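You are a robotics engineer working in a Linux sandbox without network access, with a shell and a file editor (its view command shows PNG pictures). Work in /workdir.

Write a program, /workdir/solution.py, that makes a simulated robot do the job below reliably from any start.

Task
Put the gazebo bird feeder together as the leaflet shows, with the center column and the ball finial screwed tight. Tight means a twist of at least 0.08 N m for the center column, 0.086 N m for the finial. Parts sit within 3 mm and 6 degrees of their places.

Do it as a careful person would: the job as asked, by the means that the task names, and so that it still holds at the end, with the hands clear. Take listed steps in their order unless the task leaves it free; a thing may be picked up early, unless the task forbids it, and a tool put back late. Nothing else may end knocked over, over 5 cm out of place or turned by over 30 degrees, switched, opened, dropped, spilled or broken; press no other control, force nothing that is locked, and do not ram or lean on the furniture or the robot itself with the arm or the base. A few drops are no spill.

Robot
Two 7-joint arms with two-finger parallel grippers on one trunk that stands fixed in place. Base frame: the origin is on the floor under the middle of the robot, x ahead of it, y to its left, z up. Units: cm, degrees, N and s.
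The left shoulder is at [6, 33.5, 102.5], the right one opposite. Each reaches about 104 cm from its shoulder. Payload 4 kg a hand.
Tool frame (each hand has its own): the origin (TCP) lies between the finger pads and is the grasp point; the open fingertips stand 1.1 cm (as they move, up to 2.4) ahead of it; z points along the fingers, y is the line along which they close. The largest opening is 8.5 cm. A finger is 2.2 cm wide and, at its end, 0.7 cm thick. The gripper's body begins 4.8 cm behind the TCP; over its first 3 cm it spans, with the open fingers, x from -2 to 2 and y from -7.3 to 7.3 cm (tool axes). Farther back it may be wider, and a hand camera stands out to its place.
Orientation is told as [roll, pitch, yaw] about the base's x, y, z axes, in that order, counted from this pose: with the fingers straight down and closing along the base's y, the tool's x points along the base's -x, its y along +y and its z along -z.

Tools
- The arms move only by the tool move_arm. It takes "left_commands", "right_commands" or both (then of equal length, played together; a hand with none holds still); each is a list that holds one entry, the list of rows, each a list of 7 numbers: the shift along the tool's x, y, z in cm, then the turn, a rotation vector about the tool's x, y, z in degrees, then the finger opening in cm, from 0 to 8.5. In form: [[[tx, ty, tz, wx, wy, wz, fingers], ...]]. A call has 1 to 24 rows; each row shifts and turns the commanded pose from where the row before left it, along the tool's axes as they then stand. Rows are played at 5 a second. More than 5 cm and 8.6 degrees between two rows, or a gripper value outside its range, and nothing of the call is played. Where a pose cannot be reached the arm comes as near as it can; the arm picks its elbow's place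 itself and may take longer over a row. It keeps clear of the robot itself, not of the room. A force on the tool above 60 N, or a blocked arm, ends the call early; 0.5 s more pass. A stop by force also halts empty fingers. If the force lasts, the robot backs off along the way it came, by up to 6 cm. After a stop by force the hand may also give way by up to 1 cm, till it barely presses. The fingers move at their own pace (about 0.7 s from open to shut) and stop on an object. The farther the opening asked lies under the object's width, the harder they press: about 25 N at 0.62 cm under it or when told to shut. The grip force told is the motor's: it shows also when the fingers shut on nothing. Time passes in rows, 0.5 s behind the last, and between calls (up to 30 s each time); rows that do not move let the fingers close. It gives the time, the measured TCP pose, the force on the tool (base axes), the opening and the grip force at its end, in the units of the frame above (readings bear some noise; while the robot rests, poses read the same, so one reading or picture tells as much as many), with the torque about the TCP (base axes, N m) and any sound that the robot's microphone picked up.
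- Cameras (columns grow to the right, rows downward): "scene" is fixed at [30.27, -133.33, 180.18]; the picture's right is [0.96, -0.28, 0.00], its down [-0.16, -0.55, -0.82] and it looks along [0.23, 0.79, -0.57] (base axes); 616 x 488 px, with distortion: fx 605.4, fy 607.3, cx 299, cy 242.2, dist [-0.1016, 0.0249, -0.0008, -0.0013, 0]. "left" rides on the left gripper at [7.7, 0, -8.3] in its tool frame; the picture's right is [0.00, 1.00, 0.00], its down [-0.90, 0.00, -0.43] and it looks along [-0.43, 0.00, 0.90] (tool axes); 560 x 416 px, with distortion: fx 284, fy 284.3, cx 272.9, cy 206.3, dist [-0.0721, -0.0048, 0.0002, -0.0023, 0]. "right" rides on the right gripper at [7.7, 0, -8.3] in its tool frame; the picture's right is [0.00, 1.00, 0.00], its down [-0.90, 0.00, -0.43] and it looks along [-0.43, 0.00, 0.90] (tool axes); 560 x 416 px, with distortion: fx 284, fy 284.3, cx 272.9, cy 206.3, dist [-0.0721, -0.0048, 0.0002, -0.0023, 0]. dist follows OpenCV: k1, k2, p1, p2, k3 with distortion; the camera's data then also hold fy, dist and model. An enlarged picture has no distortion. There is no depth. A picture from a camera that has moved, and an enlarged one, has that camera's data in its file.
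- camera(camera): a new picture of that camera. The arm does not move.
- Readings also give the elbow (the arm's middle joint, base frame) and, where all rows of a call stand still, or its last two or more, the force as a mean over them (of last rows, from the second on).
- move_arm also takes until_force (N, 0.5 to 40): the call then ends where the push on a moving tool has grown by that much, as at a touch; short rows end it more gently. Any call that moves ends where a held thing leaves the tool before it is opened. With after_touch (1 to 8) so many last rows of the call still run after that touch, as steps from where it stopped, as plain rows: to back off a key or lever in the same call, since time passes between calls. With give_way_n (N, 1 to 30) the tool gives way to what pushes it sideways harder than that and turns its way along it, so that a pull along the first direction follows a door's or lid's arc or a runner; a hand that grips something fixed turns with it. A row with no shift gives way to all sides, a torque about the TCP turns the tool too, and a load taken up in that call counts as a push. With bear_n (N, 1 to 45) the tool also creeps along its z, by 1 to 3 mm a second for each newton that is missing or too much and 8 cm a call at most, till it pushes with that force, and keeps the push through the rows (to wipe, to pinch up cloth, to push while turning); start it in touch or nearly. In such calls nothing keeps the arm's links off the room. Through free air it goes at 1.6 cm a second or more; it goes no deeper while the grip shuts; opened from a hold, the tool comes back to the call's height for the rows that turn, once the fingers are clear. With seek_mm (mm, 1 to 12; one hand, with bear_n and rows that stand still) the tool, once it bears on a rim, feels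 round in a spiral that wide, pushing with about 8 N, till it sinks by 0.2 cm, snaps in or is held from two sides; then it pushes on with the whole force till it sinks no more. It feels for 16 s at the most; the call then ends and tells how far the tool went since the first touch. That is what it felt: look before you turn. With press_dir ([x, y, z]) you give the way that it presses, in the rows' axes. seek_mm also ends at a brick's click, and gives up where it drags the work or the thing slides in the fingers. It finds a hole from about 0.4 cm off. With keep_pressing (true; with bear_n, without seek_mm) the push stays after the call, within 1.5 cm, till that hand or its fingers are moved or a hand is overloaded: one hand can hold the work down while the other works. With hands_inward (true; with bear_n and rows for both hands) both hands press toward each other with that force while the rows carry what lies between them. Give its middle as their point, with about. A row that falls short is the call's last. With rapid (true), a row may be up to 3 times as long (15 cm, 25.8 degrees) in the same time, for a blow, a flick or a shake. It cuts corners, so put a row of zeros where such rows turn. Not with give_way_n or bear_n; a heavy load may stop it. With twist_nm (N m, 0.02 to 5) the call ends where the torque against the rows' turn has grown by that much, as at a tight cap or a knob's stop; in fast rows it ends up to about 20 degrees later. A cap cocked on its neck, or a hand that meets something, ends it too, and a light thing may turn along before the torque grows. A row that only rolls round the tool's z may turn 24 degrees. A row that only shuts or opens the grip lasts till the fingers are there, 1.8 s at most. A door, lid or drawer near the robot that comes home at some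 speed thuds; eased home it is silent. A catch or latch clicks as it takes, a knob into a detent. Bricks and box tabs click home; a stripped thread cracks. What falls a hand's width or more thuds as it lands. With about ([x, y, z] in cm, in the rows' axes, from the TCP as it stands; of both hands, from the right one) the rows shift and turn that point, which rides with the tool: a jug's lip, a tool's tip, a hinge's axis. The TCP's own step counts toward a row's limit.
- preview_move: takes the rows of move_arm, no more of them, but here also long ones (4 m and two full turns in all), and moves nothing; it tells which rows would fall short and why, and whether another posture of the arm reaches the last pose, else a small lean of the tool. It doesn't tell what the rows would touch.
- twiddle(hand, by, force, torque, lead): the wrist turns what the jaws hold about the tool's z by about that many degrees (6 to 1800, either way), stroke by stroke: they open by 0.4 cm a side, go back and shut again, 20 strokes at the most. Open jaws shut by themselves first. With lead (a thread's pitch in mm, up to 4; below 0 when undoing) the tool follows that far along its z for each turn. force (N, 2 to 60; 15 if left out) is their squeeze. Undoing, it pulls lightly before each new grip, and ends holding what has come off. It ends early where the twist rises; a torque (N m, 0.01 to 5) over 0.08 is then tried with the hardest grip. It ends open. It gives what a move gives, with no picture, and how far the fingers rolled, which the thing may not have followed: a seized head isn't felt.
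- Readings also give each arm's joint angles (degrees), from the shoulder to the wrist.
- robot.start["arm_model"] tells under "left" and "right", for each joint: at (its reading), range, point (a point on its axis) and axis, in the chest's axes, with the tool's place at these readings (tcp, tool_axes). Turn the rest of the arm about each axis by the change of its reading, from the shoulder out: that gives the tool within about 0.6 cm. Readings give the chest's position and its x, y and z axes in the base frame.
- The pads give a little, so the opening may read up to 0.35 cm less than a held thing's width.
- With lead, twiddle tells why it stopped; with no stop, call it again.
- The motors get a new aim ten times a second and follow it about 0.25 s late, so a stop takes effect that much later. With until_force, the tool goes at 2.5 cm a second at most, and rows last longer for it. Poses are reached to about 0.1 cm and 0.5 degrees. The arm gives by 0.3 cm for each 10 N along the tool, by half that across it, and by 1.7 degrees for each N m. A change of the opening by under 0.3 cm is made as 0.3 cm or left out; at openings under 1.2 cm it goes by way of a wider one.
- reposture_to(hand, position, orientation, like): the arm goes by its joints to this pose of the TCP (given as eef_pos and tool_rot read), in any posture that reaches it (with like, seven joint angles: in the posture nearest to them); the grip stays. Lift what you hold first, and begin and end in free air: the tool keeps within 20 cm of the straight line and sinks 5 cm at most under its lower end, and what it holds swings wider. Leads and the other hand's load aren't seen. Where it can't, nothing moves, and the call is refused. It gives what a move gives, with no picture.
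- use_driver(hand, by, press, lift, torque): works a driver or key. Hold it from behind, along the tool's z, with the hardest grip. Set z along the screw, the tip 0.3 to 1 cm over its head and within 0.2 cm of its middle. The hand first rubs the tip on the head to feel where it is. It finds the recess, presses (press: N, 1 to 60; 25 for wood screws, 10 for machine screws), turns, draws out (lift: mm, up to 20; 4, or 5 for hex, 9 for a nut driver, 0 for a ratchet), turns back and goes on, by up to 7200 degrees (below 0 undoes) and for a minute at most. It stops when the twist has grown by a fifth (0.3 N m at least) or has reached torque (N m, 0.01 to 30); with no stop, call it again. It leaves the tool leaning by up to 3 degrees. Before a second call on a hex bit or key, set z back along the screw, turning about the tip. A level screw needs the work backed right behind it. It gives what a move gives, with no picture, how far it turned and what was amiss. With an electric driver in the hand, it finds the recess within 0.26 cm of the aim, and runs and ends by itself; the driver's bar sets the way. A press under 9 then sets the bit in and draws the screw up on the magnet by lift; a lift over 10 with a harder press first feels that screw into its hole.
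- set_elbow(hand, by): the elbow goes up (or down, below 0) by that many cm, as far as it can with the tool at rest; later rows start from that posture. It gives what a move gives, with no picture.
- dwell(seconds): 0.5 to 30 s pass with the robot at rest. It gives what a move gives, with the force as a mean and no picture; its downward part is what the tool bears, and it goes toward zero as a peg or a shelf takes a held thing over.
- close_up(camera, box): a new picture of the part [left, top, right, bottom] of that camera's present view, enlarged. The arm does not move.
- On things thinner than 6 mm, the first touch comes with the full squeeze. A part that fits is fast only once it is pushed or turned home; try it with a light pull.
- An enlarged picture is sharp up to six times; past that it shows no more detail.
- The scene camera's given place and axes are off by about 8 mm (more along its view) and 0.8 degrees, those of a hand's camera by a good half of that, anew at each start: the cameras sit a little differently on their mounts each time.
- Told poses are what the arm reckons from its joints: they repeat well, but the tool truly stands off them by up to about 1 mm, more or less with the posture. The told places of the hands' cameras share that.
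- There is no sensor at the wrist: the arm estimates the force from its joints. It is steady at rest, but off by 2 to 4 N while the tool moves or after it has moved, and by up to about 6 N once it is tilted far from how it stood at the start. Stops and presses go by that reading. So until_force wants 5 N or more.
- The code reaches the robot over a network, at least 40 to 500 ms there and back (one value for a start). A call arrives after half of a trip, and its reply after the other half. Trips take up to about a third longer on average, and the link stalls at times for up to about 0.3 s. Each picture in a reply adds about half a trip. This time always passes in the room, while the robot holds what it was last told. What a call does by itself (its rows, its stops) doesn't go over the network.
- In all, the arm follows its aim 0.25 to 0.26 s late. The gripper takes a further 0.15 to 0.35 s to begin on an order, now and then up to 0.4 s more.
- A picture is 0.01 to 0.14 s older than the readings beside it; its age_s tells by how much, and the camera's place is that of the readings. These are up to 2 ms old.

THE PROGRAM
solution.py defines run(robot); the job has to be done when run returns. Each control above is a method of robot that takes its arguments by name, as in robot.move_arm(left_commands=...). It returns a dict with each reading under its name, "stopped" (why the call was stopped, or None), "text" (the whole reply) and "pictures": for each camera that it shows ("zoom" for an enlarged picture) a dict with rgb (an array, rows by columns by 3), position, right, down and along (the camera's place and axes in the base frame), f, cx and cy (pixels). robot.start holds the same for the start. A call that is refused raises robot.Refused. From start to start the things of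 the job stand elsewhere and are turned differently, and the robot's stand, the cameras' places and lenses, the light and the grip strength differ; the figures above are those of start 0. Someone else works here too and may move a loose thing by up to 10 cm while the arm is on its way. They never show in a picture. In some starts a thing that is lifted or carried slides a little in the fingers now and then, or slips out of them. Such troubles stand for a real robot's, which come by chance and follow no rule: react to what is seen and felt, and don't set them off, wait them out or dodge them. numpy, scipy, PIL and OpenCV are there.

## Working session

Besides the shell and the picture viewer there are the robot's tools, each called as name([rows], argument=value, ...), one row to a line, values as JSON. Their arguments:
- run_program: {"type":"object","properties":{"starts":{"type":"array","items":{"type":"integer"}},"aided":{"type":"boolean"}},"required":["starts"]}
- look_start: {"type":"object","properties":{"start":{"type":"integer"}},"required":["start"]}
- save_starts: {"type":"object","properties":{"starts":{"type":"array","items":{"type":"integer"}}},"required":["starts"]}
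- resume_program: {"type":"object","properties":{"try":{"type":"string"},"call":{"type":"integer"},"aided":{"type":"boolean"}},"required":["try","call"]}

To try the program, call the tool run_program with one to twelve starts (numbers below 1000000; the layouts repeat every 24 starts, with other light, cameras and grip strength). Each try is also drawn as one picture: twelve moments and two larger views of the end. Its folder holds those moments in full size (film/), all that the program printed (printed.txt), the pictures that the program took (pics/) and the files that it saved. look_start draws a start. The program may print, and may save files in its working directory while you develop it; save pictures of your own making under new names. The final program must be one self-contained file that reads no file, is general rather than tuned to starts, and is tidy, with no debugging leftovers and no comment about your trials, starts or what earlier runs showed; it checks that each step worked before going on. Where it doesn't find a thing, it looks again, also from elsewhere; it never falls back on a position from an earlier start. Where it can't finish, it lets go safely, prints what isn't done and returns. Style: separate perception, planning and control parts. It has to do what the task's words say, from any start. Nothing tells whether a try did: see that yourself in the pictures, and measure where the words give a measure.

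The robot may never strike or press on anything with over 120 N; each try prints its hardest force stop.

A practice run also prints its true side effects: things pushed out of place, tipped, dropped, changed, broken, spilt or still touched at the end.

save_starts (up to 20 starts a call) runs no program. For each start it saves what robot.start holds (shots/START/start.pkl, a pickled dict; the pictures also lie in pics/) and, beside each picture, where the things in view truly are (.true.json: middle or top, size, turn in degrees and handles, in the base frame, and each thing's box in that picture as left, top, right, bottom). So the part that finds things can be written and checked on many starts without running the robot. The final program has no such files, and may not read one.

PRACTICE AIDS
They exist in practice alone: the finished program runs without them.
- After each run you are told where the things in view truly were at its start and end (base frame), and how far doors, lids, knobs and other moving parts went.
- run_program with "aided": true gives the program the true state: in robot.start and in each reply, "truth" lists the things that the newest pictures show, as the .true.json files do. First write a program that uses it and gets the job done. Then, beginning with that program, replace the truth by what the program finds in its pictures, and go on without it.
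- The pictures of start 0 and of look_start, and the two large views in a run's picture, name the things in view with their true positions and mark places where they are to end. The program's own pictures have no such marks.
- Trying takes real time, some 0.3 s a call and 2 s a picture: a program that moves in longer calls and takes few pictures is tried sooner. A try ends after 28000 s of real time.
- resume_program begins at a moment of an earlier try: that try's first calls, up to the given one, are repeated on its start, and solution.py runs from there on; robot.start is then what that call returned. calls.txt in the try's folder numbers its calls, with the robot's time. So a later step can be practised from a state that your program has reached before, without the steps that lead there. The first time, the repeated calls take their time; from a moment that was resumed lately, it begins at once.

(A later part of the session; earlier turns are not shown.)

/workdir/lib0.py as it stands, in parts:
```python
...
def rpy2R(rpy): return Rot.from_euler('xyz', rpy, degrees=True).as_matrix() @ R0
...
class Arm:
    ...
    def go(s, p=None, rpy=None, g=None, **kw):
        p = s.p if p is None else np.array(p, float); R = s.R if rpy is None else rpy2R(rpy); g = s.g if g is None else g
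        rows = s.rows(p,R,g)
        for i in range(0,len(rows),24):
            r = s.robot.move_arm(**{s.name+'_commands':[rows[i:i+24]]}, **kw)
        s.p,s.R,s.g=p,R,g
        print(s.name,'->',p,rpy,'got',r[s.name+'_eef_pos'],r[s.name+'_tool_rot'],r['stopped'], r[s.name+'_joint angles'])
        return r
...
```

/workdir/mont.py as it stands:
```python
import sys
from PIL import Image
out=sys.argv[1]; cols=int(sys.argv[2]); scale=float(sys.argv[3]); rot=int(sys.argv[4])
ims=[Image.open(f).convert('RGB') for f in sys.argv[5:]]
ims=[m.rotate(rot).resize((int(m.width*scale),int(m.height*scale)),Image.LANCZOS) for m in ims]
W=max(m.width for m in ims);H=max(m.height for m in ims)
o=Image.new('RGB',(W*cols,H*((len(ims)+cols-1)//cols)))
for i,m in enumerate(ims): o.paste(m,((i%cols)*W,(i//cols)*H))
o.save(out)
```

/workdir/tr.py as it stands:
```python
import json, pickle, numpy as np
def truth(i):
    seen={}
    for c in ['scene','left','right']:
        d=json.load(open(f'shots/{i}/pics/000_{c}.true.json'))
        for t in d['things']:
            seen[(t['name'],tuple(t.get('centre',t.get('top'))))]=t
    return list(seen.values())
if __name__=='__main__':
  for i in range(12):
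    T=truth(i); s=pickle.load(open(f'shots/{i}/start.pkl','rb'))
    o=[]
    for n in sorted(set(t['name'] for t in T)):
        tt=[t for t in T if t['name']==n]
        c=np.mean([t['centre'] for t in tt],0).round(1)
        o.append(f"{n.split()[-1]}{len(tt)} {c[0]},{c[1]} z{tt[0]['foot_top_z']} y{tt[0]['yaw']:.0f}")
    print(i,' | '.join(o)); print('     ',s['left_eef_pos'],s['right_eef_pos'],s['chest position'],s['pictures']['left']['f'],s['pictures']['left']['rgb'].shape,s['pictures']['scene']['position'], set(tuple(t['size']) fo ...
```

View /workdir/m1.png

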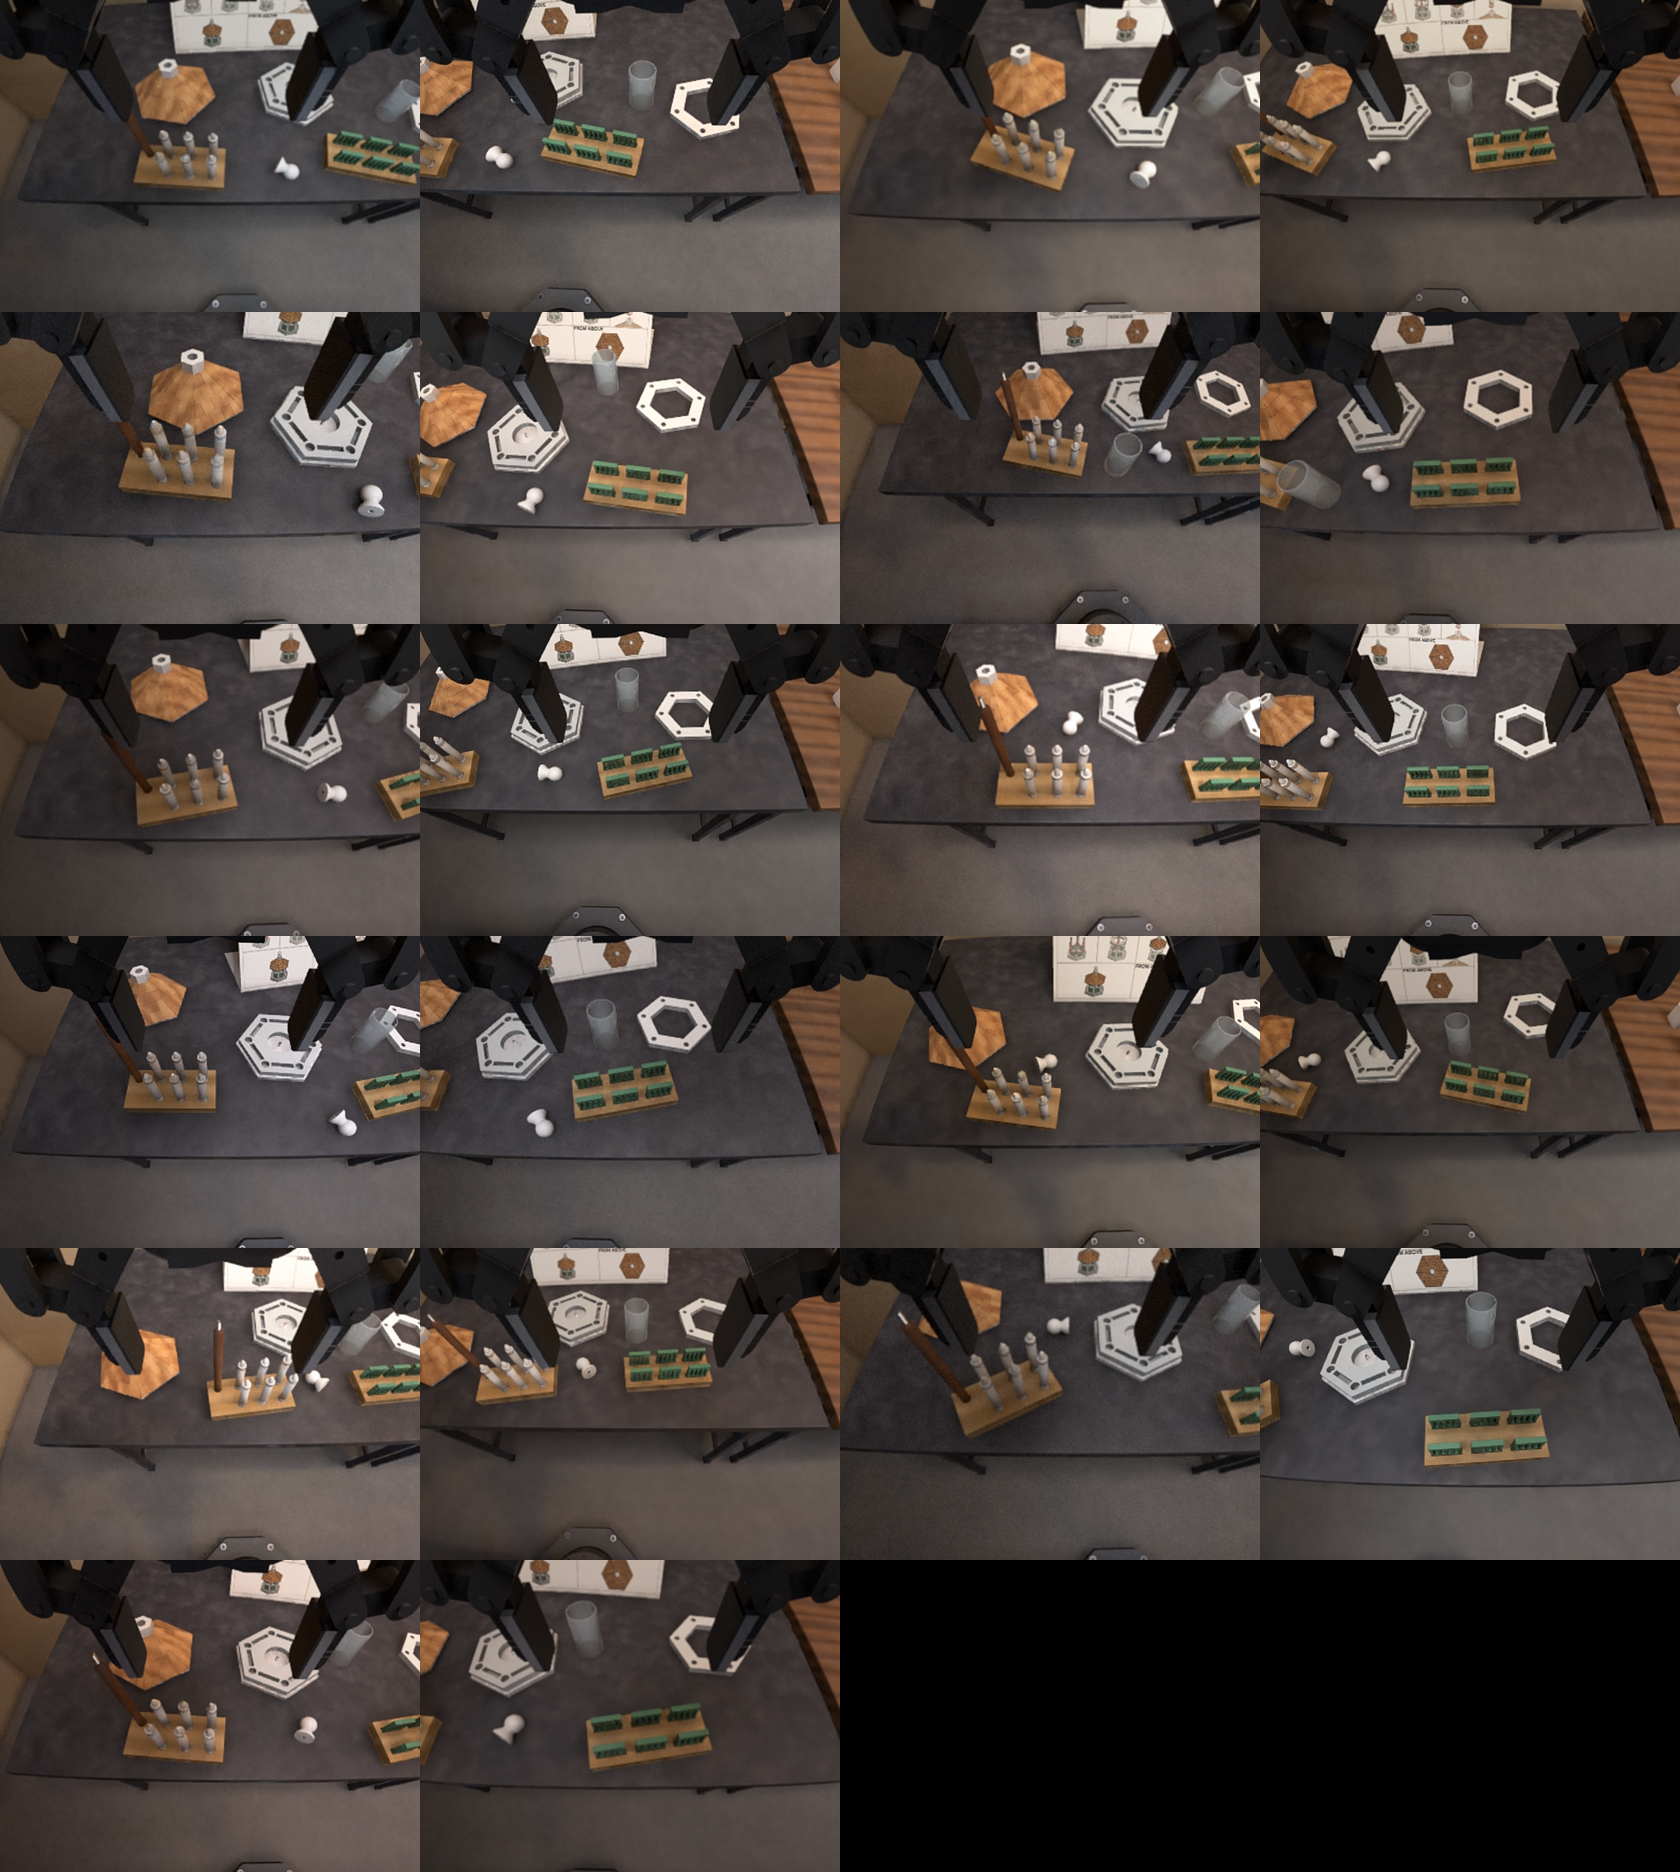

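```bash
cd /workdir
cat lib0.py > solution.py; cat >> solution.py <<'EOF'
import time
def run(robot):
    L=Arm(robot,'left',None); Rr=Arm(robot,'right',None)
    t0=time.time()
    def show(r,n='right'): print('   ',r[n+'_eef_pos'],r[n+'_tool_rot'],'F',r[n+'_contact_force'],'T',r[n+'_wrist_torque'],r[n+'_grip_width'],r[n+'_grip_force'],r['stopped'],r['time'],round(time.time()-t0,1))
    L.go([42,30,110])
    Rr.go([58,-8,100],[0,0,0])
    for d in [(0,0,0),(0,0,0),(.05,0,0),(.05,0,0),(.05,0,0),(-.05,0,0),(-.05,0,0),(-.05,0,0),(0,.05,0),(0,.05,0),(0,-.05,0),(0,-.05,0),(0,0,1),(0,0,1),(0,0,-1),(0,0,-1),(2,0,0),(-2,0,0),(0,2,0),(0,-2,0)]:
        r=robot.move_arm(right_commands=[[list(d)+[0,0,0,8.5]]]); print(d,end=''); show(r)
    r=robot.dwell(seconds=2); show(r)
    r=robot.preview_move(right_commands=[[[-30,0,0,0,0,0,8.5]]]); print(r)
    r=robot.preview_move(right_commands=[[[0,0,0,0,0,90,8.5],[0,0,0,0,0,90,8.5]]]); print(r)
    r=robot.preview_move(right_commands=[[[0,0,0,0,0,-90,8.5],[0,0,0,0,0,-90,8.5]]]); print(r)
    # pinch base between well and outer edge and drag
    c=np.array([74.7,-1.3]); a=np.radians(176+30); u=np.array([np.cos(a),np.sin(a)])
    g=c+5.6*u
    yaw=176+30-90
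    show(Rr.go([58,-8,100],[0,0,yaw]))
    show(Rr.go([g[0],g[1],85],g=7.5))
    show(Rr.go([g[0],g[1],77.9]))
    show(Rr.go(g=4))
    show(robot.dwell(seconds=1))
    show(Rr.go([g[0]-2,g[1],77.9]))
    show(Rr.go([g[0]-4,g[1],77.9]))
    show(Rr.go([g[0]-6,g[1],77.9]))
    c2=c+[-6,0]
    for k in range(1,8):
        a=np.radians(176+30+6*k); g=c2+5.6*np.array([np.cos(a),np.sin(a)])
        show(Rr.go([g[0],g[1],77.9],[0,0,yaw+6*k]))
    show(robot.dwell(seconds=1))
    show(Rr.go([g[0],g[1],79.5]))
    show(robot.dwell(seconds=1))
    r=robot.camera(camera='scene'); print([t for t in r['truth'] if 'base' in t['name']])
    show(Rr.go([g[0],g[1],77.9]))
    show(Rr.go(g=7.5))
    show(Rr.go([g[0],g[1],79.5]))
    show(robot.dwell(seconds=1))
    show(Rr.go([g[0],g[1],95]))
EOF
```

```text
(no output)
```

run_program(starts=[0], aided=true)

```text
start 0: the program ran to its end; ended at 51 s after 50 calls; force stops 0; side effects: none; picture: runs/004_start0/film.png
truly, at the start (base frame, cm): feeder base middle [74.7, -1.3, 75.3], turned 176.0 degrees; gazebo post middle [54.4, 23.5, 80.0], turned -98.0 degrees; gazebo post middle [53.8, 19.1, 80.0], turned -98.0 degrees; gazebo post middle [53.2, 14.7, 80.0], turned -98.0 degrees; shingle roof middle [73.4, 36.1, 78.7], turned -88.0 degrees; gazebo post middle [58.6, 22.9, 80.0], turned -98.0 degrees; gazebo post middle [58.0, 18.5, 80.0], turned -98.0 degrees; gazebo post middle [57.4, 14.2, 80.0], turned -98.0 degrees; eave ring middle [76.8, -27.2, 74.7], turned 37.0 degrees; seed tube middle [74.1, 13.5, 78.8], turned 118.0 degrees; gazebo railing middle [55.1, -10.7, 77.3], turned -86.0 degrees; gazebo railing middle [55.5, -16.9, 77.3], turned -86.0 degrees; gazebo railing middle [55.9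, -23.1, 77.3], turned -86.0 degrees; gazebo railing middle [59.5, -10.4, 77.3], turned -86.0 degrees; gazebo railing middle [59.9, -16.6, 77.3], turned -86.0 degrees; gazebo railing middle [60.3, -22.8, 77.3], turned -86.0 degrees
truly, at the end (base frame, cm): feeder base middle [74.7, -1.3, 75.3], turned 176.0 degrees; gazebo post middle [54.4, 23.5, 80.0], turned -98.0 degrees; gazebo post middle [53.8, 19.1, 80.0], turned -98.0 degrees; gazebo post middle [53.2, 14.7, 80.0], turned -98.0 degrees; shingle roof middle [73.4, 36.1, 78.7], turned -88.0 degrees; gazebo post middle [58.6, 22.9, 80.0], turned -98.0 degrees; gazebo post middle [58.0, 18.5, 80.0], turned -98.0 degrees; gazebo post middle [57.4, 14.2, 80.0], turned -98.0 degrees; eave ring middle [76.8, -27.2, 74.7], turned 37.0 degrees; seed tube middle [74.1, 13.5, 78.8], turned 118.0 degrees; gazebo railing middle [55.1, -10.7, 77.3], turned -86.0 degrees; gazebo railing middle [55.5, -16.9, 77.3], turned -86.0 degrees; gazebo railing middle [55.9, -23.1, 77.3], turned -86.0 degrees; gazebo railing middle [59.5, -10.4, 77.3], turned -86.0 degrees; gazebo railing middle [59.9, -16.6, 77.3], turned -86.0 degrees; gazebo railing middle [60.3, -22.8, 77.3], turned -86.0 degrees
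    ] [0, 0, 146] got [54.59, -4.83, 91.24] [-0.6, -0.4, 71.8] None [3.8, 84.7, -117.7, 72.4, 94.1, 117.5, 175.5]
    [54.59, -4.83, 91.24] [-0.6, -0.4, 71.8] F [-0.8, 0.8, 0.2] T [-0.16, -0.04, -0.07] 4.03 0.1 None 37.0 23.1
right -> [66.07095925 -6.24450652 77.9       ] [0, 0, 152] got [54.48, -4.92, 91.23] [-0.6, -0.4, 72.3] None [3.6, 84.7, -117.6, 72.8, 93.9, 117.5, 175.7]
    [54.48, -4.92, 91.23] [-0.6, -0.4, 72.3] F [0.2, 1.0, 0.0] T [-0.21, 0.27, -0.04] 4.03 0.2 None 37.8 23.5
right -> [66.60220308 -6.49222959 77.9       ] [0, 0, 158] got [54.35, -4.89, 91.23] [-0.6, -0.4, 72.3] None [3.7, 84.7, -117.6, 73.0, 93.9, 117.5, 175.5]
    [54.35, -4.89, 91.23] [-0.6, -0.4, 72.3] F [0.0, 1.1, 1.0] T [-0.33, 0.28, 0.01] 4.03 0.1 None 38.6 24.3
    [54.36, -4.89, 91.23] [-0.6, -0.4, 72.3] F [0.0, 1.2, 1.0] T [-0.34, 0.28, 0.0] 4.03 0.0 None 40.2 25.1
right -> [66.60220308 -6.49222959 79.5       ] None got [54.33, -5.03, 92.8] [-1.1, -0.5, 72.3] None [3.5, 82.5, -116.8, 72.2, 92.0, 117.4, 175.6]
    [54.33, -5.03, 92.8] [-1.1, -0.5, 72.3] F [0.5, -1.8, 0.7] T [0.15, 0.24, -0.05] 4.03 0.1 None 41.7 26.0
    [54.32, -5.02, 92.79] [-1.1, -0.4, 72.3] F [0.3, -1.7, 0.7] T [0.14, 0.2, -0.05] 4.03 0.1 None 43.3 26.9
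[{'name': 'feeder base', 'centre': [74.7, -1.3, 75.3], 'size': [20.0, 17.3, 2.6], 'yaw': 176.0, 'tilt': 0, 'foot_top_z': [74.0, 76.6]}]
right -> [66.60220308 -6.49222959 77.9       ] None got [54.38, -4.89, 91.2] [-1.1, -0.4, 72.3] None [3.1, 83.6, -115.4, 73.4, 92.3, 115.8, 175.2]
    [54.38, -4.89, 91.2] [-1.1, -0.4, 72.3] F [1.1, -2.2, 1.4] T [0.3, 0.07, 0.08] 4.03 0.0 None 45.0 28.7
right -> [66.60220308 -6.49222959 77.9       ] None got [54.38, -4.9, 91.21] [-1.1, -0.4, 72.3] None [3.1, 83.6, -115.4, 73.4, 92.3, 115.8, 175.2]
    [54.38, -4.9, 91.21] [-1.1, -0.4, 72.3] F [1.3, -2.2, 1.2] T [0.29, 0.1, 0.08] 7.51 0.1 None 46.2 29.4
right -> [66.60220308 -6.49222959 79.5       ] None got [54.31, -5.03, 92.79] [-1.1, -0.6, 71.8] None [3.4, 82.6, -116.9, 72.3, 92.1, 117.3, 175.1]
    [54.31, -5.03, 92.79] [-1.1, -0.6, 71.8] F [0.0, 0.4, -1.0] T [0.08, 0.16, -0.12] 7.51 0.0 None 47.7 30.3
    [54.31, -5.03, 92.79] [-1.1, -0.6, 71.8] F [0.0, 0.5, -0.9] T [0.08, 0.15, -0.12] 7.51 0.1 None 49.3 31.1
right -> [66.60220308 -6.49222959 95.        ] None got [54.09, -4.87, 93.74] [-1.1, -0.6, 71.8] None [3.7, 81.5, -117.0, 71.7, 91.3, 117.7, 174.9]
    [54.09, -4.87, 93.74] [-1.1, -0.6, 71.8] F [-0.9, 0.2, 0.8] T [-0.15, -0.06, -0.06] 7.51 0.0 None 50.9 32.3
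```

```bash
cd /workdir; grep -v '^right ->' runs/004_start0/printed.txt | cut -c1-700 | head -30
```

```text
left -> [ 42.  30. 110.] None got [41.98, 30.07, 110.01] [-0.1, 0.0, 0.0] None [-17.3, 8.0, -25.4, 88.8, 3.3, 84.0, 171.8]
(0, 0, 0)    [58.0, -8.03, 99.95] [0.0, 0.0, -0.1] F [0.1, -0.7, 0.0] T [0.09, 0.17, -0.14] 8.51 0.2 None 3.9 2.2
(0, 0, 0)    [58.0, -8.03, 99.96] [0.0, 0.0, -0.1] F [0.0, -0.7, 0.1] T [0.08, 0.16, -0.14] 8.51 0.1 None 4.7 2.6
(0.05, 0, 0)    [58.0, -8.03, 99.96] [0.0, 0.0, -0.1] F [0.2, -0.8, 0.1] T [0.09, 0.19, -0.13] 8.51 0.1 None 5.5 3.1
(0.05, 0, 0)    [57.87, -8.0, 99.99] [0.0, -0.1, -0.1] F [-0.3, 0.5, 0.6] T [-0.19, 0.14, -0.13] 8.51 0.0 None 6.3 3.9
(0.05, 0, 0)    [57.87, -8.0, 99.99] [0.0, 0.0, -0.1] F [-0.2, 0.6, 0.6] T [-0.2, 0.14, -0.13] 8.51 0.0 None 7.1 4.3
(-0.05, 0, 0)    [57.87, -8.0, 99.99] [0.0, 0.0, -0.1] F [-0.3, 0.6, 0.6] T [-0.2, 0.14, -0.13] 8.51 0.0 None 7.8 4.8
(-0.05, 0, 0)    [57.98, -8.02, 99.99] [0.0, 0.0, -0.1] F [-1.5, -1.0, 0.7] T [-0.06, 0.01, -0.07] 8.51 0.0 None 8.7 5.2
(-0.05, 0, 0)    [57.94, -8.0, 100.02] [0.0, 0.0, -0.1] F [-1.9, -0.9, 1.5] T [-0.03, -0.04, -0.07] 8.51 0.0 None 9.4 5.6
(0, 0.05, 0)    [57.94, -8.0, 100.02] [0.0, 0.0, -0.1] F [-1.9, -0.7, 1.4] T [-0.05, -0.05, -0.08] 8.51 0.1 None 10.2 6.0
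(0, 0.05, 0)    [57.97, -7.91, 100.02] [0.0, 0.0, -0.1] F [-0.3, -1.3, 0.1] T [0.09, 0.07, 0.05] 8.51 0.0 None 11.0 6.4
(0, -0.05, 0)    [57.97, -7.91, 100.03] [0.0, 0.0, -0.1] F [-0.4, -1.2, 0.2] T [0.05, 0.04, 0.04] 8.51 0.1 None 11.8 7.1
(0, -0.05, 0)    [57.94, -8.01, 100.04] [0.0, -0.1, -0.1] F [-0.3, -0.6, 0.1] T [0.05, 0.12, 0.11] 8.51 0.0 None 12.6 7.6
(0, 0, 1)    [58.02, -7.99, 98.97] [0.0, 0.0, -0.1] F [0.3, -1.1, 1.4] T [0.16, 0.11, 0.18] 8.51 0.1 None 13.4 8.0
(0, 0, 1)    [57.95, -8.03, 98.03] [0.1, -0.1, -0.1] F [-1.4, -0.1, 0.2] T [-0.02, -0.1, 0.08] 8.51 0.1 None 14.2 8.5
(0, 0, -1)    [57.95, -8.04, 99.05] [0.1, -0.1, -0.1] F [-1.4, 0.2, 1.0] T [-0.11, 0.04, -0.08] 8.51 0.0 None 15.0 9.0
(0, 0, -1)    [58.02, -7.99, 100.04] [0.0, -0.1, -0.1] F [-1.0, 1.1, -1.1] T [-0.24, 0.0, 0.1] 8.51 0.1 None 15.8 9.5
(2, 0, 0)    [56.01, -8.07, 100.04] [0.0, -0.1, -0.1] F [-0.6, 0.7, -0.7] T [-0.12, -0.06, -0.02] 8.51 0.1 None 16.6 9.9
(-2, 0, 0)    [57.96, -7.94, 100.02] [0.1, 0.0, -0.1] F [-0.3, 0.2, 0.7] T [0.03, 0.03, 0.03] 8.51 0.0 None 17.4 10.7
(0, 2, 0)    [58.02, -6.03, 100.0] [-0.1, 0.0, -0.2] F [0.5, -2.0, -1.0] T [0.31, 0.14, -0.09] 8.51 0.0 None 18.2 11.1
(0, -2, 0)    [57.98, -7.98, 100.07] [0.1, -0.1, -0.1] F [0.1, -0.4, -0.5] T [-0.18, 0.05, 0.14] 8.51 0.0 None 19.0 11.6
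    [58.01, -7.98, 100.04] [0.0, 0.0, -0.1] F [0.4, 0.1, 0.7] T [-0.25, 0.14, 0.08] 8.51 0.1 None 21.6 12.9
{'stopped': None, 'text': 'right hand would fall short: row 1 (row 1: joint 4 at its end (1 is at the shoulder); short by 18.9 cm and 0.0 degrees; no clear posture reaches the last pose from here)', 'right hand would fall short': 'row 1 (row 1: joint 4 at its end (1 is at the shoulder); short by 18.9 cm and 0.0 degrees; no clear posture reaches the last pose from here)', 'truth': [{'name': 'feeder base', 'centre': [74.7, -1.3, 75.3], 'size': [20.0, 17.3, 2.6], 'yaw': 176.0, 'tilt': 0, 'foot_top_z': [74.0, 76.6]}, {'name': 'gazebo post', 'centre': [54.4, 23.5, 80.0], 'size': [1.6, 1.6, 10.8], 'yaw': -98.0, 'tilt': 0, 'foot_top_z': [74.6, 85.4]}, {'name': 'gazebo post', 'centre': [53.8, 19.1, 
{'stopped': None, 'text': 'every row is in reach', 'every row is in reach': '', 'truth': [{'name': 'feeder base', 'centre': [74.7, -1.3, 75.3], 'size': [20.0, 17.3, 2.6], 'yaw': 176.0, 'tilt': 0, 'foot_top_z': [74.0, 76.6]}, {'name': 'gazebo post', 'centre': [54.4, 23.5, 80.0], 'size': [1.6, 1.6, 10.8], 'yaw': -98.0, 'tilt': 0, 'foot_top_z': [74.6, 85.4]}, {'name': 'gazebo post', 'centre': [53.8, 19.1, 80.0], 'size': [1.6, 1.6, 10.8], 'yaw': -98.0, 'tilt': 0, 'foot_top_z': [74.6, 85.4]}, {'name': 'gazebo post', 'centre': [53.2, 14.7, 80.0], 'size': [1.6, 1.6, 10.8], 'yaw': -98.0, 'tilt': 0, 'foot_top_z': [74.6, 85.4]}, {'name': 'shingle roof', 'centre': [73.4, 36.1, 78.7], 'size': [21.4, 18.
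{'stopped': None, 'text': 'right hand would fall short: row 1, 2 (row 1: joint 6, 7 at its end (1 is at the shoulder); short by 0.2 cm and 31.0 degrees; another posture of the arm reaches the last pose)', 'right hand would fall short': 'row 1, 2 (row 1: joint 6, 7 at its end (1 is at the shoulder); short by 0.2 cm and 31.0 degrees; another posture of the arm reaches the last pose)', 'truth': [{'name': 'feeder base', 'centre': [74.7, -1.3, 75.3], 'size': [20.0, 17.3, 2.6], 'yaw': 176.0, 'tilt': 0, 'foot_top_z': [74.0, 76.6]}, {'name': 'gazebo post', 'centre': [54.4, 23.5, 80.0], 'size': [1.6, 1.6, 10.8], 'yaw': -98.0, 'tilt': 0, 'foot_top_z': [74.6, 85.4]}, {'name': 'gazebo post', 'centre': [
    [57.75, -8.01, 99.91] [0.0, -0.3, 60.1] F [-1.1, -1.2, 0.9] T [0.13, 0.1, 0.0] 8.51 0.1 None 24.8 15.4
    [58.58, -8.72, 98.43] [-0.5, -0.4, 59.6] F [-0.4, 0.0, -0.4] T [-0.02, 0.22, -0.03] 7.51 0.0 None 26.1 16.2
    [58.58, -8.68, 91.25] [-0.6, -0.4, 59.6] F [-1.4, -1.2, 0.0] T [0.16, -0.11, -0.02] 7.51 0.1 None 27.1 16.8
    [58.59, -8.71, 91.25] [-0.5, -0.4, 59.6] F [-1.2, -1.4, -0.5] T [0.18, -0.1, -0.03] 4.0 0.0 None 28.5 18.0
    [58.59, -8.71, 91.26] [-0.5, -0.4, 59.6] F [-1.3, -1.4, -0.3] T [0.18, -0.1, -0.03] 4.0 0.1 None 30.1 18.9
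```

```bash
cd /workdir; cat > kin0.py <<'EOF'
import pickle, numpy as np
from lib0 import *
s=pickle.load(open('shots/0/start.pkl','rb'))
def rod(a,t):
    K=np.array([[0,-a[2],a[1]],[a[2],0,-a[0]],[-a[1],a[0],0]]); return np.eye(3)+np.sin(t)*K+(1-np.cos(t))*K@K
def fk(side,q):
    m=s['arm_model'][side]; R=np.eye(3); t=np.array(s['chest position'],float); P=[];A=[]
    for i in range(7):
        p=np.array(m['point'][i]); a=np.array(m['axis'][i]); a/=np.linalg.norm(a)
        P.append(R@p+t); A.append(R@a)
        Ri=rod(a,np.radians(q[i]-m['at'][i])); t=t+R@(p-Ri@p); R=R@Ri
    return R@np.array(m['tcp'])+t, R@np.array(m['tool_axes']).T, np.array(P), np.array(A)
def follow(side,q,p1,R1,W=np.ones(7),k=0,home=None,n=40):
    p0,Ra,_,_=fk(side,q); q=np.array(q,float); rv=Rot.from_matrix(R1@Ra.T).as_rotvec()
    for i in range(1,n+1):
        pt=p0+(p1-p0)*i/n; Rt=Rot.from_rotvec(rv*i/n).as_matrix()@Ra
        for it in range(4):
            p,R,P,A=fk(side,q); J=np.vstack([np.cross(A,p-P).T/100,A.T]); e=np.r_[(pt-p)/100,Rot.from_matrix(Rt@R.T).as_rotvec()]
            Jp=W[:,None]*J.T@np.linalg.inv(J*W@J.T+1e-5*np.eye(6))
            q+=np.degrees(Jp@e)
            if k: q+=k*(np.eye(7)-Jp@J)@(home-q)
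    return q
if __name__=='__main__':
    np.set_printoptions(precision=2,suppress=True)
    for side in ['left','right']:
        p,R,P,A=fk(side,np.zeros(7)); print(p,R,P,A,sep='\n')
    seq=[('right',[-20.3, 19.1, -57.7, 88.3, 16.2, 81.5, 141.5],[69.96, -3.0, 112.01],[-0.2, -19.6, -0.2],[24.1, 52.8, -39.8, 16.8, 45.5, 97.6, 147.2]),
    ('right',None,[76.02, -3.08, 108.05],[0.1, -35.0, -0.1],[14.9, 49.0, -44.9, 45.2, 57.9, 70.4, 131.4]),
    ('right',None,[65.91, -1.07, 99.97],[0.2, -0.2, 0.0],[27.9, 67.6, -46.4, 1.1, 46.0, 111.4, 151.3]),
    ('right',None,[54.04, -1.08, 90.08],[0.1, -0.2, -0.1],[9.8, 53.7, -53.8, 68.8, 42.0, 76.6, 119.5]),
    ('left',[-1.5, 14.3, -30.9, 89.1, 7.4, 78.7, 149.9],[42.0, 34.98, 110.01],[-0.1, -0.1, 0.0],[-41.3, 10.3, -45.7, 88.5, 7.3, 84.3, 175.4]),
    ('left',None,[54.98, 27.91, 104.91],[0.0, 0.1, 0.0],[-18.0, 31.4, -42.6, 71.7, 20.7, 84.7, 157.8]),
    ('right',[17.0, 62.8, -39.8, 40.6, 42.1, 76.6, 136.8],[58.49, -1.34, 90.74],[0.0, -30.3, 0.1],[27.7, 36.7, -20.2, 93.1, 53.6, 40.4, 99.5]),
    ('right',None,[52.44, -1.03, 84.75],[0.1, -0.2, 0.2],[16.4, 50.1, -35.3, 76.3, 30.1, 62.7, 124.6]),
    ('right',None,[42.48, -1.08, 82.74],[0.1, -40.1, 0.0],[58.5, 37.4, -5.4, 123.1, 92.9, 38.0, 31.7]),
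    ('left',[-1.5, 14.3, -30.9, 89.1, 7.4, 78.7, 149.9],[41.98, 30.07, 110.01],[-0.1, 0.0, 0.0],[-17.3, 8.0, -25.4, 88.8, 3.3, 84.0, 171.8])]
    for side,q0,p,rpy,q1 in seq:
        if q0 is None: q0=ql
        ql=q1
        pp,R,_,_=fk(side,q1)
        print('fk err',pp-p,'pred-obs',follow(side,q0,np.array(p),rpy2R(rpy))-q1)
EOF
python3 kin0.py
```

```text
[  6.02  32.87 206.95]
[[-1.  0.  0.]
 [-0. -1. -0.]
 [ 0. -0.  1.]]
[[  6.    33.01  89.64]
 [  6.    33.55 102.48]
 [  6.    34.19 123.52]
 [  6.    33.55 144.56]
 [  6.    32.92 165.4 ]
 [  6.    32.89 176.  ]
 [  6.02  32.87 192.75]]
[[ 0.  0. -1.]
 [-0.  1.  0.]
 [ 0.  0.  1.]
 [-0.  1. -0.]
 [ 0. -0.  1.]
 [-0.  1.  0.]
 [ 0. -0.  1.]]
[  6.   -32.86 206.94]
[[-1.  0. -0.]
 [-0. -1.  0.]
 [-0.  0.  1.]]
[[  6.   -32.99  89.64]
 [  6.   -33.52 102.48]
 [  6.   -34.17 123.52]
 [  6.01 -33.53 144.56]
 [  6.01 -32.89 165.4 ]
 [  6.   -32.88 175.99]
 [  6.   -32.85 192.74]]
[[ 0.  0.  1.]
 [-0.  1.  0.]
 [-0.  0. -1.]
 [-0.  1. -0.]
 [-0. -0. -1.]
 [-0.  1. -0.]
 [ 0. -0. -1.]]
fk err [-0.02  0.01  0.03] pred-obs [-0.16  0.08 -1.01  0.1   0.86  0.02 -0.16]
fk err [ 0.03  0.03 -0.04] pred-obs [ 1.81 -1.59  7.12  0.24 -6.32 -2.25  1.77]
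fk err [-0.02  0.05  0.03] pred-obs [-0.74 -0.54 -1.57  2.05  0.96 -0.85 -0.99]
fk err [-0.02  0.02 -0.03] pred-obs [ 0.47 -0.68  1.64  0.09 -1.33 -0.7   0.71]
fk err [-0.04 -0.01 -0.04] pred-obs [18.68 -2.72 23.4   0.5  -4.52 -0.41  4.81]
fk err [-0.07  0.04 -0.04] pred-obs [ 0.1  -0.04  0.14 -0.07 -0.07 -0.08  0.04]
fk err [0.01 0.03 0.03] pred-obs [-5.76  1.92 -9.6  -0.15  6.92  4.32 -4.25]
fk err [ 0.05 -0.01 -0.01] pred-obs [-0.07 -0.03 -0.08  0.08 -0.05 -0.05 -0.02]
fk err [-0.05 -0.01 -0.04] pred-obs [ 4.15 -0.33  5.76  0.21 -0.34 -3.42 -0.46]
fk err [-0.01 -0.04 -0.04] pred-obs [ 0.14 -0.06  0.22 -0.02 -0.01  0.02  0.06]
```

```bash
mkdir -p /workdir/src /workdir/tests; cd /workdir; cat > src/00_head.py <<'EOF'
"""Assembles the gazebo bird feeder: column, seed tube, railings, posts, eave ring, roof, finial.

The file has five parts: geometry and the parts' shapes, perception, planning, control, and the job.
Lengths are in cm, angles in degrees, forces in N, all in the robot's base frame unless told otherwise.
"""
import itertools

import cv2
import numpy as np
from scipy import ndimage
from scipy.spatial.transform import Rotation

# ======================================================================================================
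# Geometry
# ======================================================================================================

UP = np.array([0.0, 0.0, 1.0])
FINGERS_DOWN = np.diag([1.0, -1.0, -1.0])
READING_ZERO = np.diag([-1.0, 1.0, -1.0])


def unit(v):
    v = np.asarray(v, float)
    return v / np.maximum(np.linalg.norm(v, axis=-1, keepdims=True), 1e-12)


def heading(degrees):
    """Level unit vector(s) at that angle from the x axis."""
    a = np.radians(degrees)
    return np.stack([np.cos(a), np.sin(a), np.zeros_like(a)], -1)


def bearing(v):
    return float(np.degrees(np.arctan2(v[1], v[0])))


def wrap(angle, period=360.0):
    return (angle + period / 2) % period - period / 2


def turn(rotvec):
    """Rotation matrix of a rotation vector given in degrees."""
    return cv2.Rodrigues(np.radians(np.asarray(rotvec, float)))[0]


def turn_of(matrix):
    return Rotation.from_matrix(matrix).as_rotvec(degrees=True)


class Frame:
    """A rigid placement: origin p, and axes as the columns of R."""

    def __init__(self, p=(0, 0, 0), R=None):
        self.p = np.array(p, float)
        self.R = np.eye(3) if R is None else np.array(R, float)

    @staticmethod
    def upright(x, y, z, yaw=0.0):
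        return Frame((x, y, z), turn(UP * yaw))

    def __mul__(self, other):
        return Frame(self.p + self.R @ other.p, self.R @ other.R)

    def inverse(self):
        return Frame(-self.R.T @ self.p, self.R.T)

    def out(self, points):
        return np.asarray(points, float) @ self.R.T + self.p

    def into(self, points):
        return (np.asarray(points, float) - self.p) @ self.R

    def shifted(self, shift):
        return Frame(self.p + shift, self.R)

    def turned(self, rotvec, about):
        R = turn(rotvec)
        return Frame(about + R @ (self.p - about), R @ self.R)

    @property
    def yaw(self):
        return bearing(self.R[:, 0])

    @property
    def lean(self):
        return float(np.degrees(np.arccos(np.clip(self.R[2, 2], -1, 1))))


def tool_frame(p, azimuth, tilt=0.0, roll=0.0):
    """Tool placement with the camera on the azimuth's side and the fingers tilted toward that side."""
    return Frame(p, turn(UP * azimuth) @ turn((roll, 0, 0)) @ turn((0, -tilt, 0)) @ FINGERS_DOWN)


def tool_angles(frame, near):
    """Azimuth (within half a turn of near), tilt and roll of a tool placement."""
    azimuth, roll, pitch = Rotation.from_matrix(frame.R @ FINGERS_DOWN).as_euler("ZXY", degrees=True)
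    return np.array([near + wrap(azimuth - near), -pitch, roll])
EOF
cat > tests/mini.py <<'EOF'
import pickle, time
LOG=open('log.txt','w')
def log(*a):
    print(*a,file=LOG); LOG.flush()
np.set_printoptions(precision=2,suppress=True,linewidth=200)
class Mini:
    def __init__(s,robot,side):
        s.robot,s.side=robot,side; s.r=robot.start; s.aim=s.tool; s.g=min(8.5,robot.start[side+'_grip_width'])
        s.sh=np.array([6,33 if side=='left' else -33,102.5]); s.n=0
    @property
    def tool(s):
        return Frame(s.r[s.side+'_eef_pos'],Rotation.from_euler('xyz',s.r[s.side+'_tool_rot'],degrees=True).as_matrix()@READING_ZERO)
    def show(s,tag=''):
        r,n=s.r,s.side
        extra={k:v for k,v in r.items() if not k.startswith(('left_','right_','chest','left j','right j')) and k not in('text','truth','pictures','time','stopped')}
        log(tag,n[0],s.tool.p,tool_angles(s.tool,0).round(1),'err',(s.tool.p-s.aim.p),'F',r[n+'_contact_force'],'T',r[n+'_wrist_torque'],'g',r[n+'_grip_width'],r[n+'_grip_force'],'q',np.round(r[n+'_joint angles']).astype(int),r['stopped'],r['time'],extra or '')
    def play(s,frames,g=None,tag='',**kw):
        if g is not None: s.g=g
        for i in range(0,len(frames),24):
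            rows=[]
            for f in frames[i:i+24]:
                d=s.aim.inverse()*f; rows.append([float(x) for x in (*d.p,*turn_of(d.R),s.g)]); s.aim=f
            s.r=s.robot.move_arm(**{s.side+'_commands':[rows]},**kw)
            s.show(tag)
            if s.r['stopped'] or np.linalg.norm(s.tool.p-s.aim.p)>1.0 or 'bear_n' in kw:
                s.aim=s.tool; break
        return s.r
    def go(s,f=None,g=None,step=4.5,ang=8.0,tag='',**kw):
        f=f or s.aim
        a=tool_angles(s.aim,bearing(s.aim.p-s.sh)); b=tool_angles(f,bearing(f.p-s.sh))
        n=int(max(1,np.ceil(np.linalg.norm(f.p-s.aim.p)/step),np.ceil(np.linalg.norm(a-b)/ang)))
        return s.play([tool_frame(s.aim.p+(f.p-s.aim.p)*t,*(a+(b-a)*t)) for t in np.arange(1,n+1)/n],g,tag,**kw)
    def by(s,d,**kw): return s.go(s.aim.shifted(d),**kw)
    def dwell(s,t=0.6,tag='dwell'):
        s.r=s.robot.dwell(seconds=t); s.show(tag)
    def snap(s,name,P=None,half=None):
        if P is None: r=s.robot.camera(camera=s.side); pic=r['pictures'][s.side]
        else:
            cam=s.tool*Frame((7.7,0,-8.3),np.array([[0,1,0],[-.903,0,-.43],[-.43,0,.903]]).T)
            c=cam.into(P); u,v=c[:2]/c[2]*284*(1-.072*(c[0]**2+c[1]**2)/c[2]**2)+[272.9,206.3]; h=max(half*284/c[2],34.7)
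            box=[max(0,u-h*1.346),max(0,v-h),min(560,u+h*1.346),min(416,v+h)]
            r=s.robot.close_up(camera=s.side,box=[int(round(b)) for b in box]); pic=r['pictures']['zoom']
        pic=dict(pic,side=s.side,tool=(s.tool.p,s.tool.R),grip=s.r[s.side+'_grip_width'],truth=r.get('truth'),keys=list(r.keys()))
        s.n+=1; pickle.dump(pic,open(f'{name}_{s.side[0]}{s.n:02d}.pkl','wb')); return pic
    def look(s,P,dist,azimuth,pitch):
        """camera looks along azimuth (horizontal dir), pitch from the vertical; camera under the hand if flip"""
        f=tool_frame((0,0,0),azimuth,pitch+25.45)
        return Frame(np.array(P)-f.R@(np.array([7.7,0,-8.3])+dist*np.array([-.43,0,.903])),f.R)
def things(r,name): return [t for t in r['truth'] if name in t['name']]
def brief(r,name): return [(t['centre'],t['yaw'],t['tilt']) for t in things(r,name)]
EOF
cat > tests/t1.py <<'EOF'
def run(robot):
    L,R=Mini(robot,'left'),Mini(robot,'right')
    B=np.array([74.7,-1.3,76.6])
    L.go(tool_frame((50,35,112),0,0))
    R.go(tool_frame((55,-10,105),0,0))
    # pictures of the right gripper
    L.go(tool_frame((55,14,108),-90,100)); 
    for g in (8.5,4.0,1.6):
        R.go(g=g); L.snap('grip',(55,-10,111),12)
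    R.go(tool_frame((55,-10,105),90,0))
    for g in (1.6,4.0,8.5):
        R.go(g=g); L.snap('grip',(55,-10,109),8)
    L.go(tool_frame((50,35,112),0,0))
    for az,tilt,p in [(25,25,(68,-4,95)),(120,10,(66,-10,92)),(-60,10,(62,3,92)),(170,-15,(62,-3,90)),(25,50,(62,-7,86))]:
        R.go(tool_frame(p,az,tilt)); R.snap('base',B,10.5)
    for az,tilt,p in [(25,25,(52,-2,84)),(100,25,(54,-3,84)),(60,70,(48,-9,86))]:
        R.go(tool_frame(p,az,tilt)); R.snap('finial',(53.5,-1,75.8),4)
    for az,tilt,p in [(0,25,(55,-17,90)),(100,25,(58,-25,90)),(-60,10,(52,-10,90))]:
        R.go(tool_frame(p,az,tilt)); R.snap('rails',(57.7,-16.8,78),9)
    for az,tilt,p in [(0,25,(73,-27,88)),(0,55,(66,-27,85))]:
        R.go(tool_frame(p,az,tilt)); R.snap('ring',(76.8,-27.2,75),9.5)
    R.go(tool_frame((55,-20,105),0,0))
    L.go(tool_frame((60,10,112),0,0))
    for az,tilt,p in [(-25,25,(68,2,95)),(-120,10,(66,8,94)),(60,10,(62,-3,94)),(-170,-15,(62,1,94))]:
        L.go(tool_frame(p,az,tilt)); L.snap('base',B,10.5)
    L.go(tool_frame((70,13,96),0,25)); L.snap('tube',(74.1,13.5,82),5)
    L.go(tool_frame((60,13,104),0,25))
    L.go(tool_frame((53,20,102),0,25)); L.snap('posts',(56,21,82),10)
    L.go(tool_frame((56,27,102),0,25)); L.snap('posts',(58,25,86),10)
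    L.go(tool_frame((70,36,102),0,25));L.go(tool_frame((70,36,92),0,25)); L.snap('roof',(73.4,36.1,76),11);  L.snap('roof',(73.4,36.1,83.4),3)
    L.go(tool_frame((60,50,102),-90,50))
    L.go(tool_frame((56,48,86),-90,90)); L.snap('posts',(58,25,86),13);L.snap('posts',(54.4,23.5,81),6); L.snap('posts',(59.2,27.3,95.5),3)
    L.go(tool_frame((58,52,82),-50,90)); L.snap('roof',(73.4,36.1,78),9)
    L.go(tool_frame((55,50,110),-50,0))
    # drag the base
    c=B[:2]; 
    def grasp(c,a,z): return tool_frame((*(c+5.6*heading(a)[:2]),z),a-90)
    R.go(grasp(c,206,86),g=7.5); R.go(grasp(c,206,77.4),until_force=10); R.dwell()
    R.go(g=4); R.dwell()
    for k in (2,4,6): R.go(grasp(c-[k,0],206,77.4),step=.5)
    c=c-[6,0]
    for k in (1,2,3): R.play([grasp(c,206+(k-1)*15+3*j,77.4) for j in range(1,6)])
    log(brief(robot.camera(camera='scene'),'base'))
    R.by((0,0,2),step=.5); R.dwell()
    log(brief(robot.camera(camera='scene'),'base'))
    R.by((0,0,-2),step=.5); R.go(g=7.5); R.by((0,0,2),step=.5); R.dwell(); R.by((0,0,15))
EOF
cat src/00_head.py tests/mini.py tests/t1.py > solution.py
```

```text
(no output)
```

run_program(starts=[0], aided=true)

```text
start 0: the program crashed; ended at 134 s after 83 calls; force stops 0; side effects: none; picture: runs/005_start0/film.png
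truly, at the start (base frame, cm): feeder base middle [74.7, -1.3, 75.3], turned 176.0 degrees; gazebo post middle [54.4, 23.5, 80.0], turned -98.0 degrees; gazebo post middle [53.8, 19.1, 80.0], turned -98.0 degrees; gazebo post middle [53.2, 14.7, 80.0], turned -98.0 degrees; shingle roof middle [73.4, 36.1, 78.7], turned -88.0 degrees; gazebo post middle [58.6, 22.9, 80.0], turned -98.0 degrees; gazebo post middle [58.0, 18.5, 80.0], turned -98.0 degrees; gazebo post middle [57.4, 14.2, 80.0], turned -98.0 degrees; eave ring middle [76.8, -27.2, 74.7], turned 37.0 degrees; seed tube middle [74.1, 13.5, 78.8], turned 118.0 degrees; gazebo railing middle [55.1, -10.7, 77.3], turned -86.0 degrees; gazebo railing middle [55.5, -16.9, 77.3], turned -86.0 degrees; gazebo railing middle [55.9, -23.1, 77.3], turned -86.0 degrees; gazebo railing middle [59.5, -10.4, 77.3], turned -86.0 degrees; gazebo railing middle [59.9, -16.6, 77.3], turned -86.0 degrees; gazebo railing middle [60.3, -22.8, 77.3], turned -86.0 degrees
truly, at the end (base frame, cm): feeder base middle [74.7, -1.3, 75.3], turned 176.0 degrees; gazebo post middle [54.4, 23.5, 80.0], turned -98.0 degrees; gazebo post middle [53.8, 19.1, 80.0], turned -98.0 degrees; gazebo post middle [53.2, 14.7, 80.0], turned -98.0 degrees; shingle roof middle [73.4, 36.1, 78.7], turned -88.0 degrees; gazebo post middle [58.6, 22.9, 80.0], turned -98.0 degrees; gazebo post middle [58.0, 18.5, 80.0], turned -98.0 degrees; gazebo post middle [57.4, 14.2, 80.0], turned -98.0 degrees; eave ring middle [76.8, -27.2, 74.7], turned 37.0 degrees; seed tube middle [74.1, 13.5, 78.8], turned 118.0 degrees; gazebo railing middle [55.1, -10.7, 77.3], turned -86.0 degrees; gazebo railing middle [55.5, -16.9, 77.3], turned -86.0 degrees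; gazebo railing middle [55.9, -23.1, 77.3], turned -86.0 degrees; gazebo railing middle [59.5, -10.4, 77.3], turned -86.0 degrees; gazebo railing middle [59.9, -16.6, 77.3], turned -86.0 degrees; gazebo railing middle [60.3, -22.8, 77.3], turned -86.0 degrees
Traceback (most recent call last):
  File "solution.py", line 189, in run
    for k in (1,2,3): R.play([grasp(c,206+(k-1)*15+3*j,77.4) for j in range(1,6)])
                      ~~~~~~^^^^^^^^^^^^^^^^^^^^^^^^^^^^^^^^^^^^^^^^^^^^^^^^^^^^^^
  File "solution.py", line 120, in play
    s.r=s.robot.move_arm(**{s.side+'_commands':[rows]},**kw)
        ~~~~~~~~~~~~~~~~^^^^^^^^^^^^^^^^^^^^^^^^^^^^^^^^^^^^
Refused: row 1 steps farther than a row can; nothing moved
```

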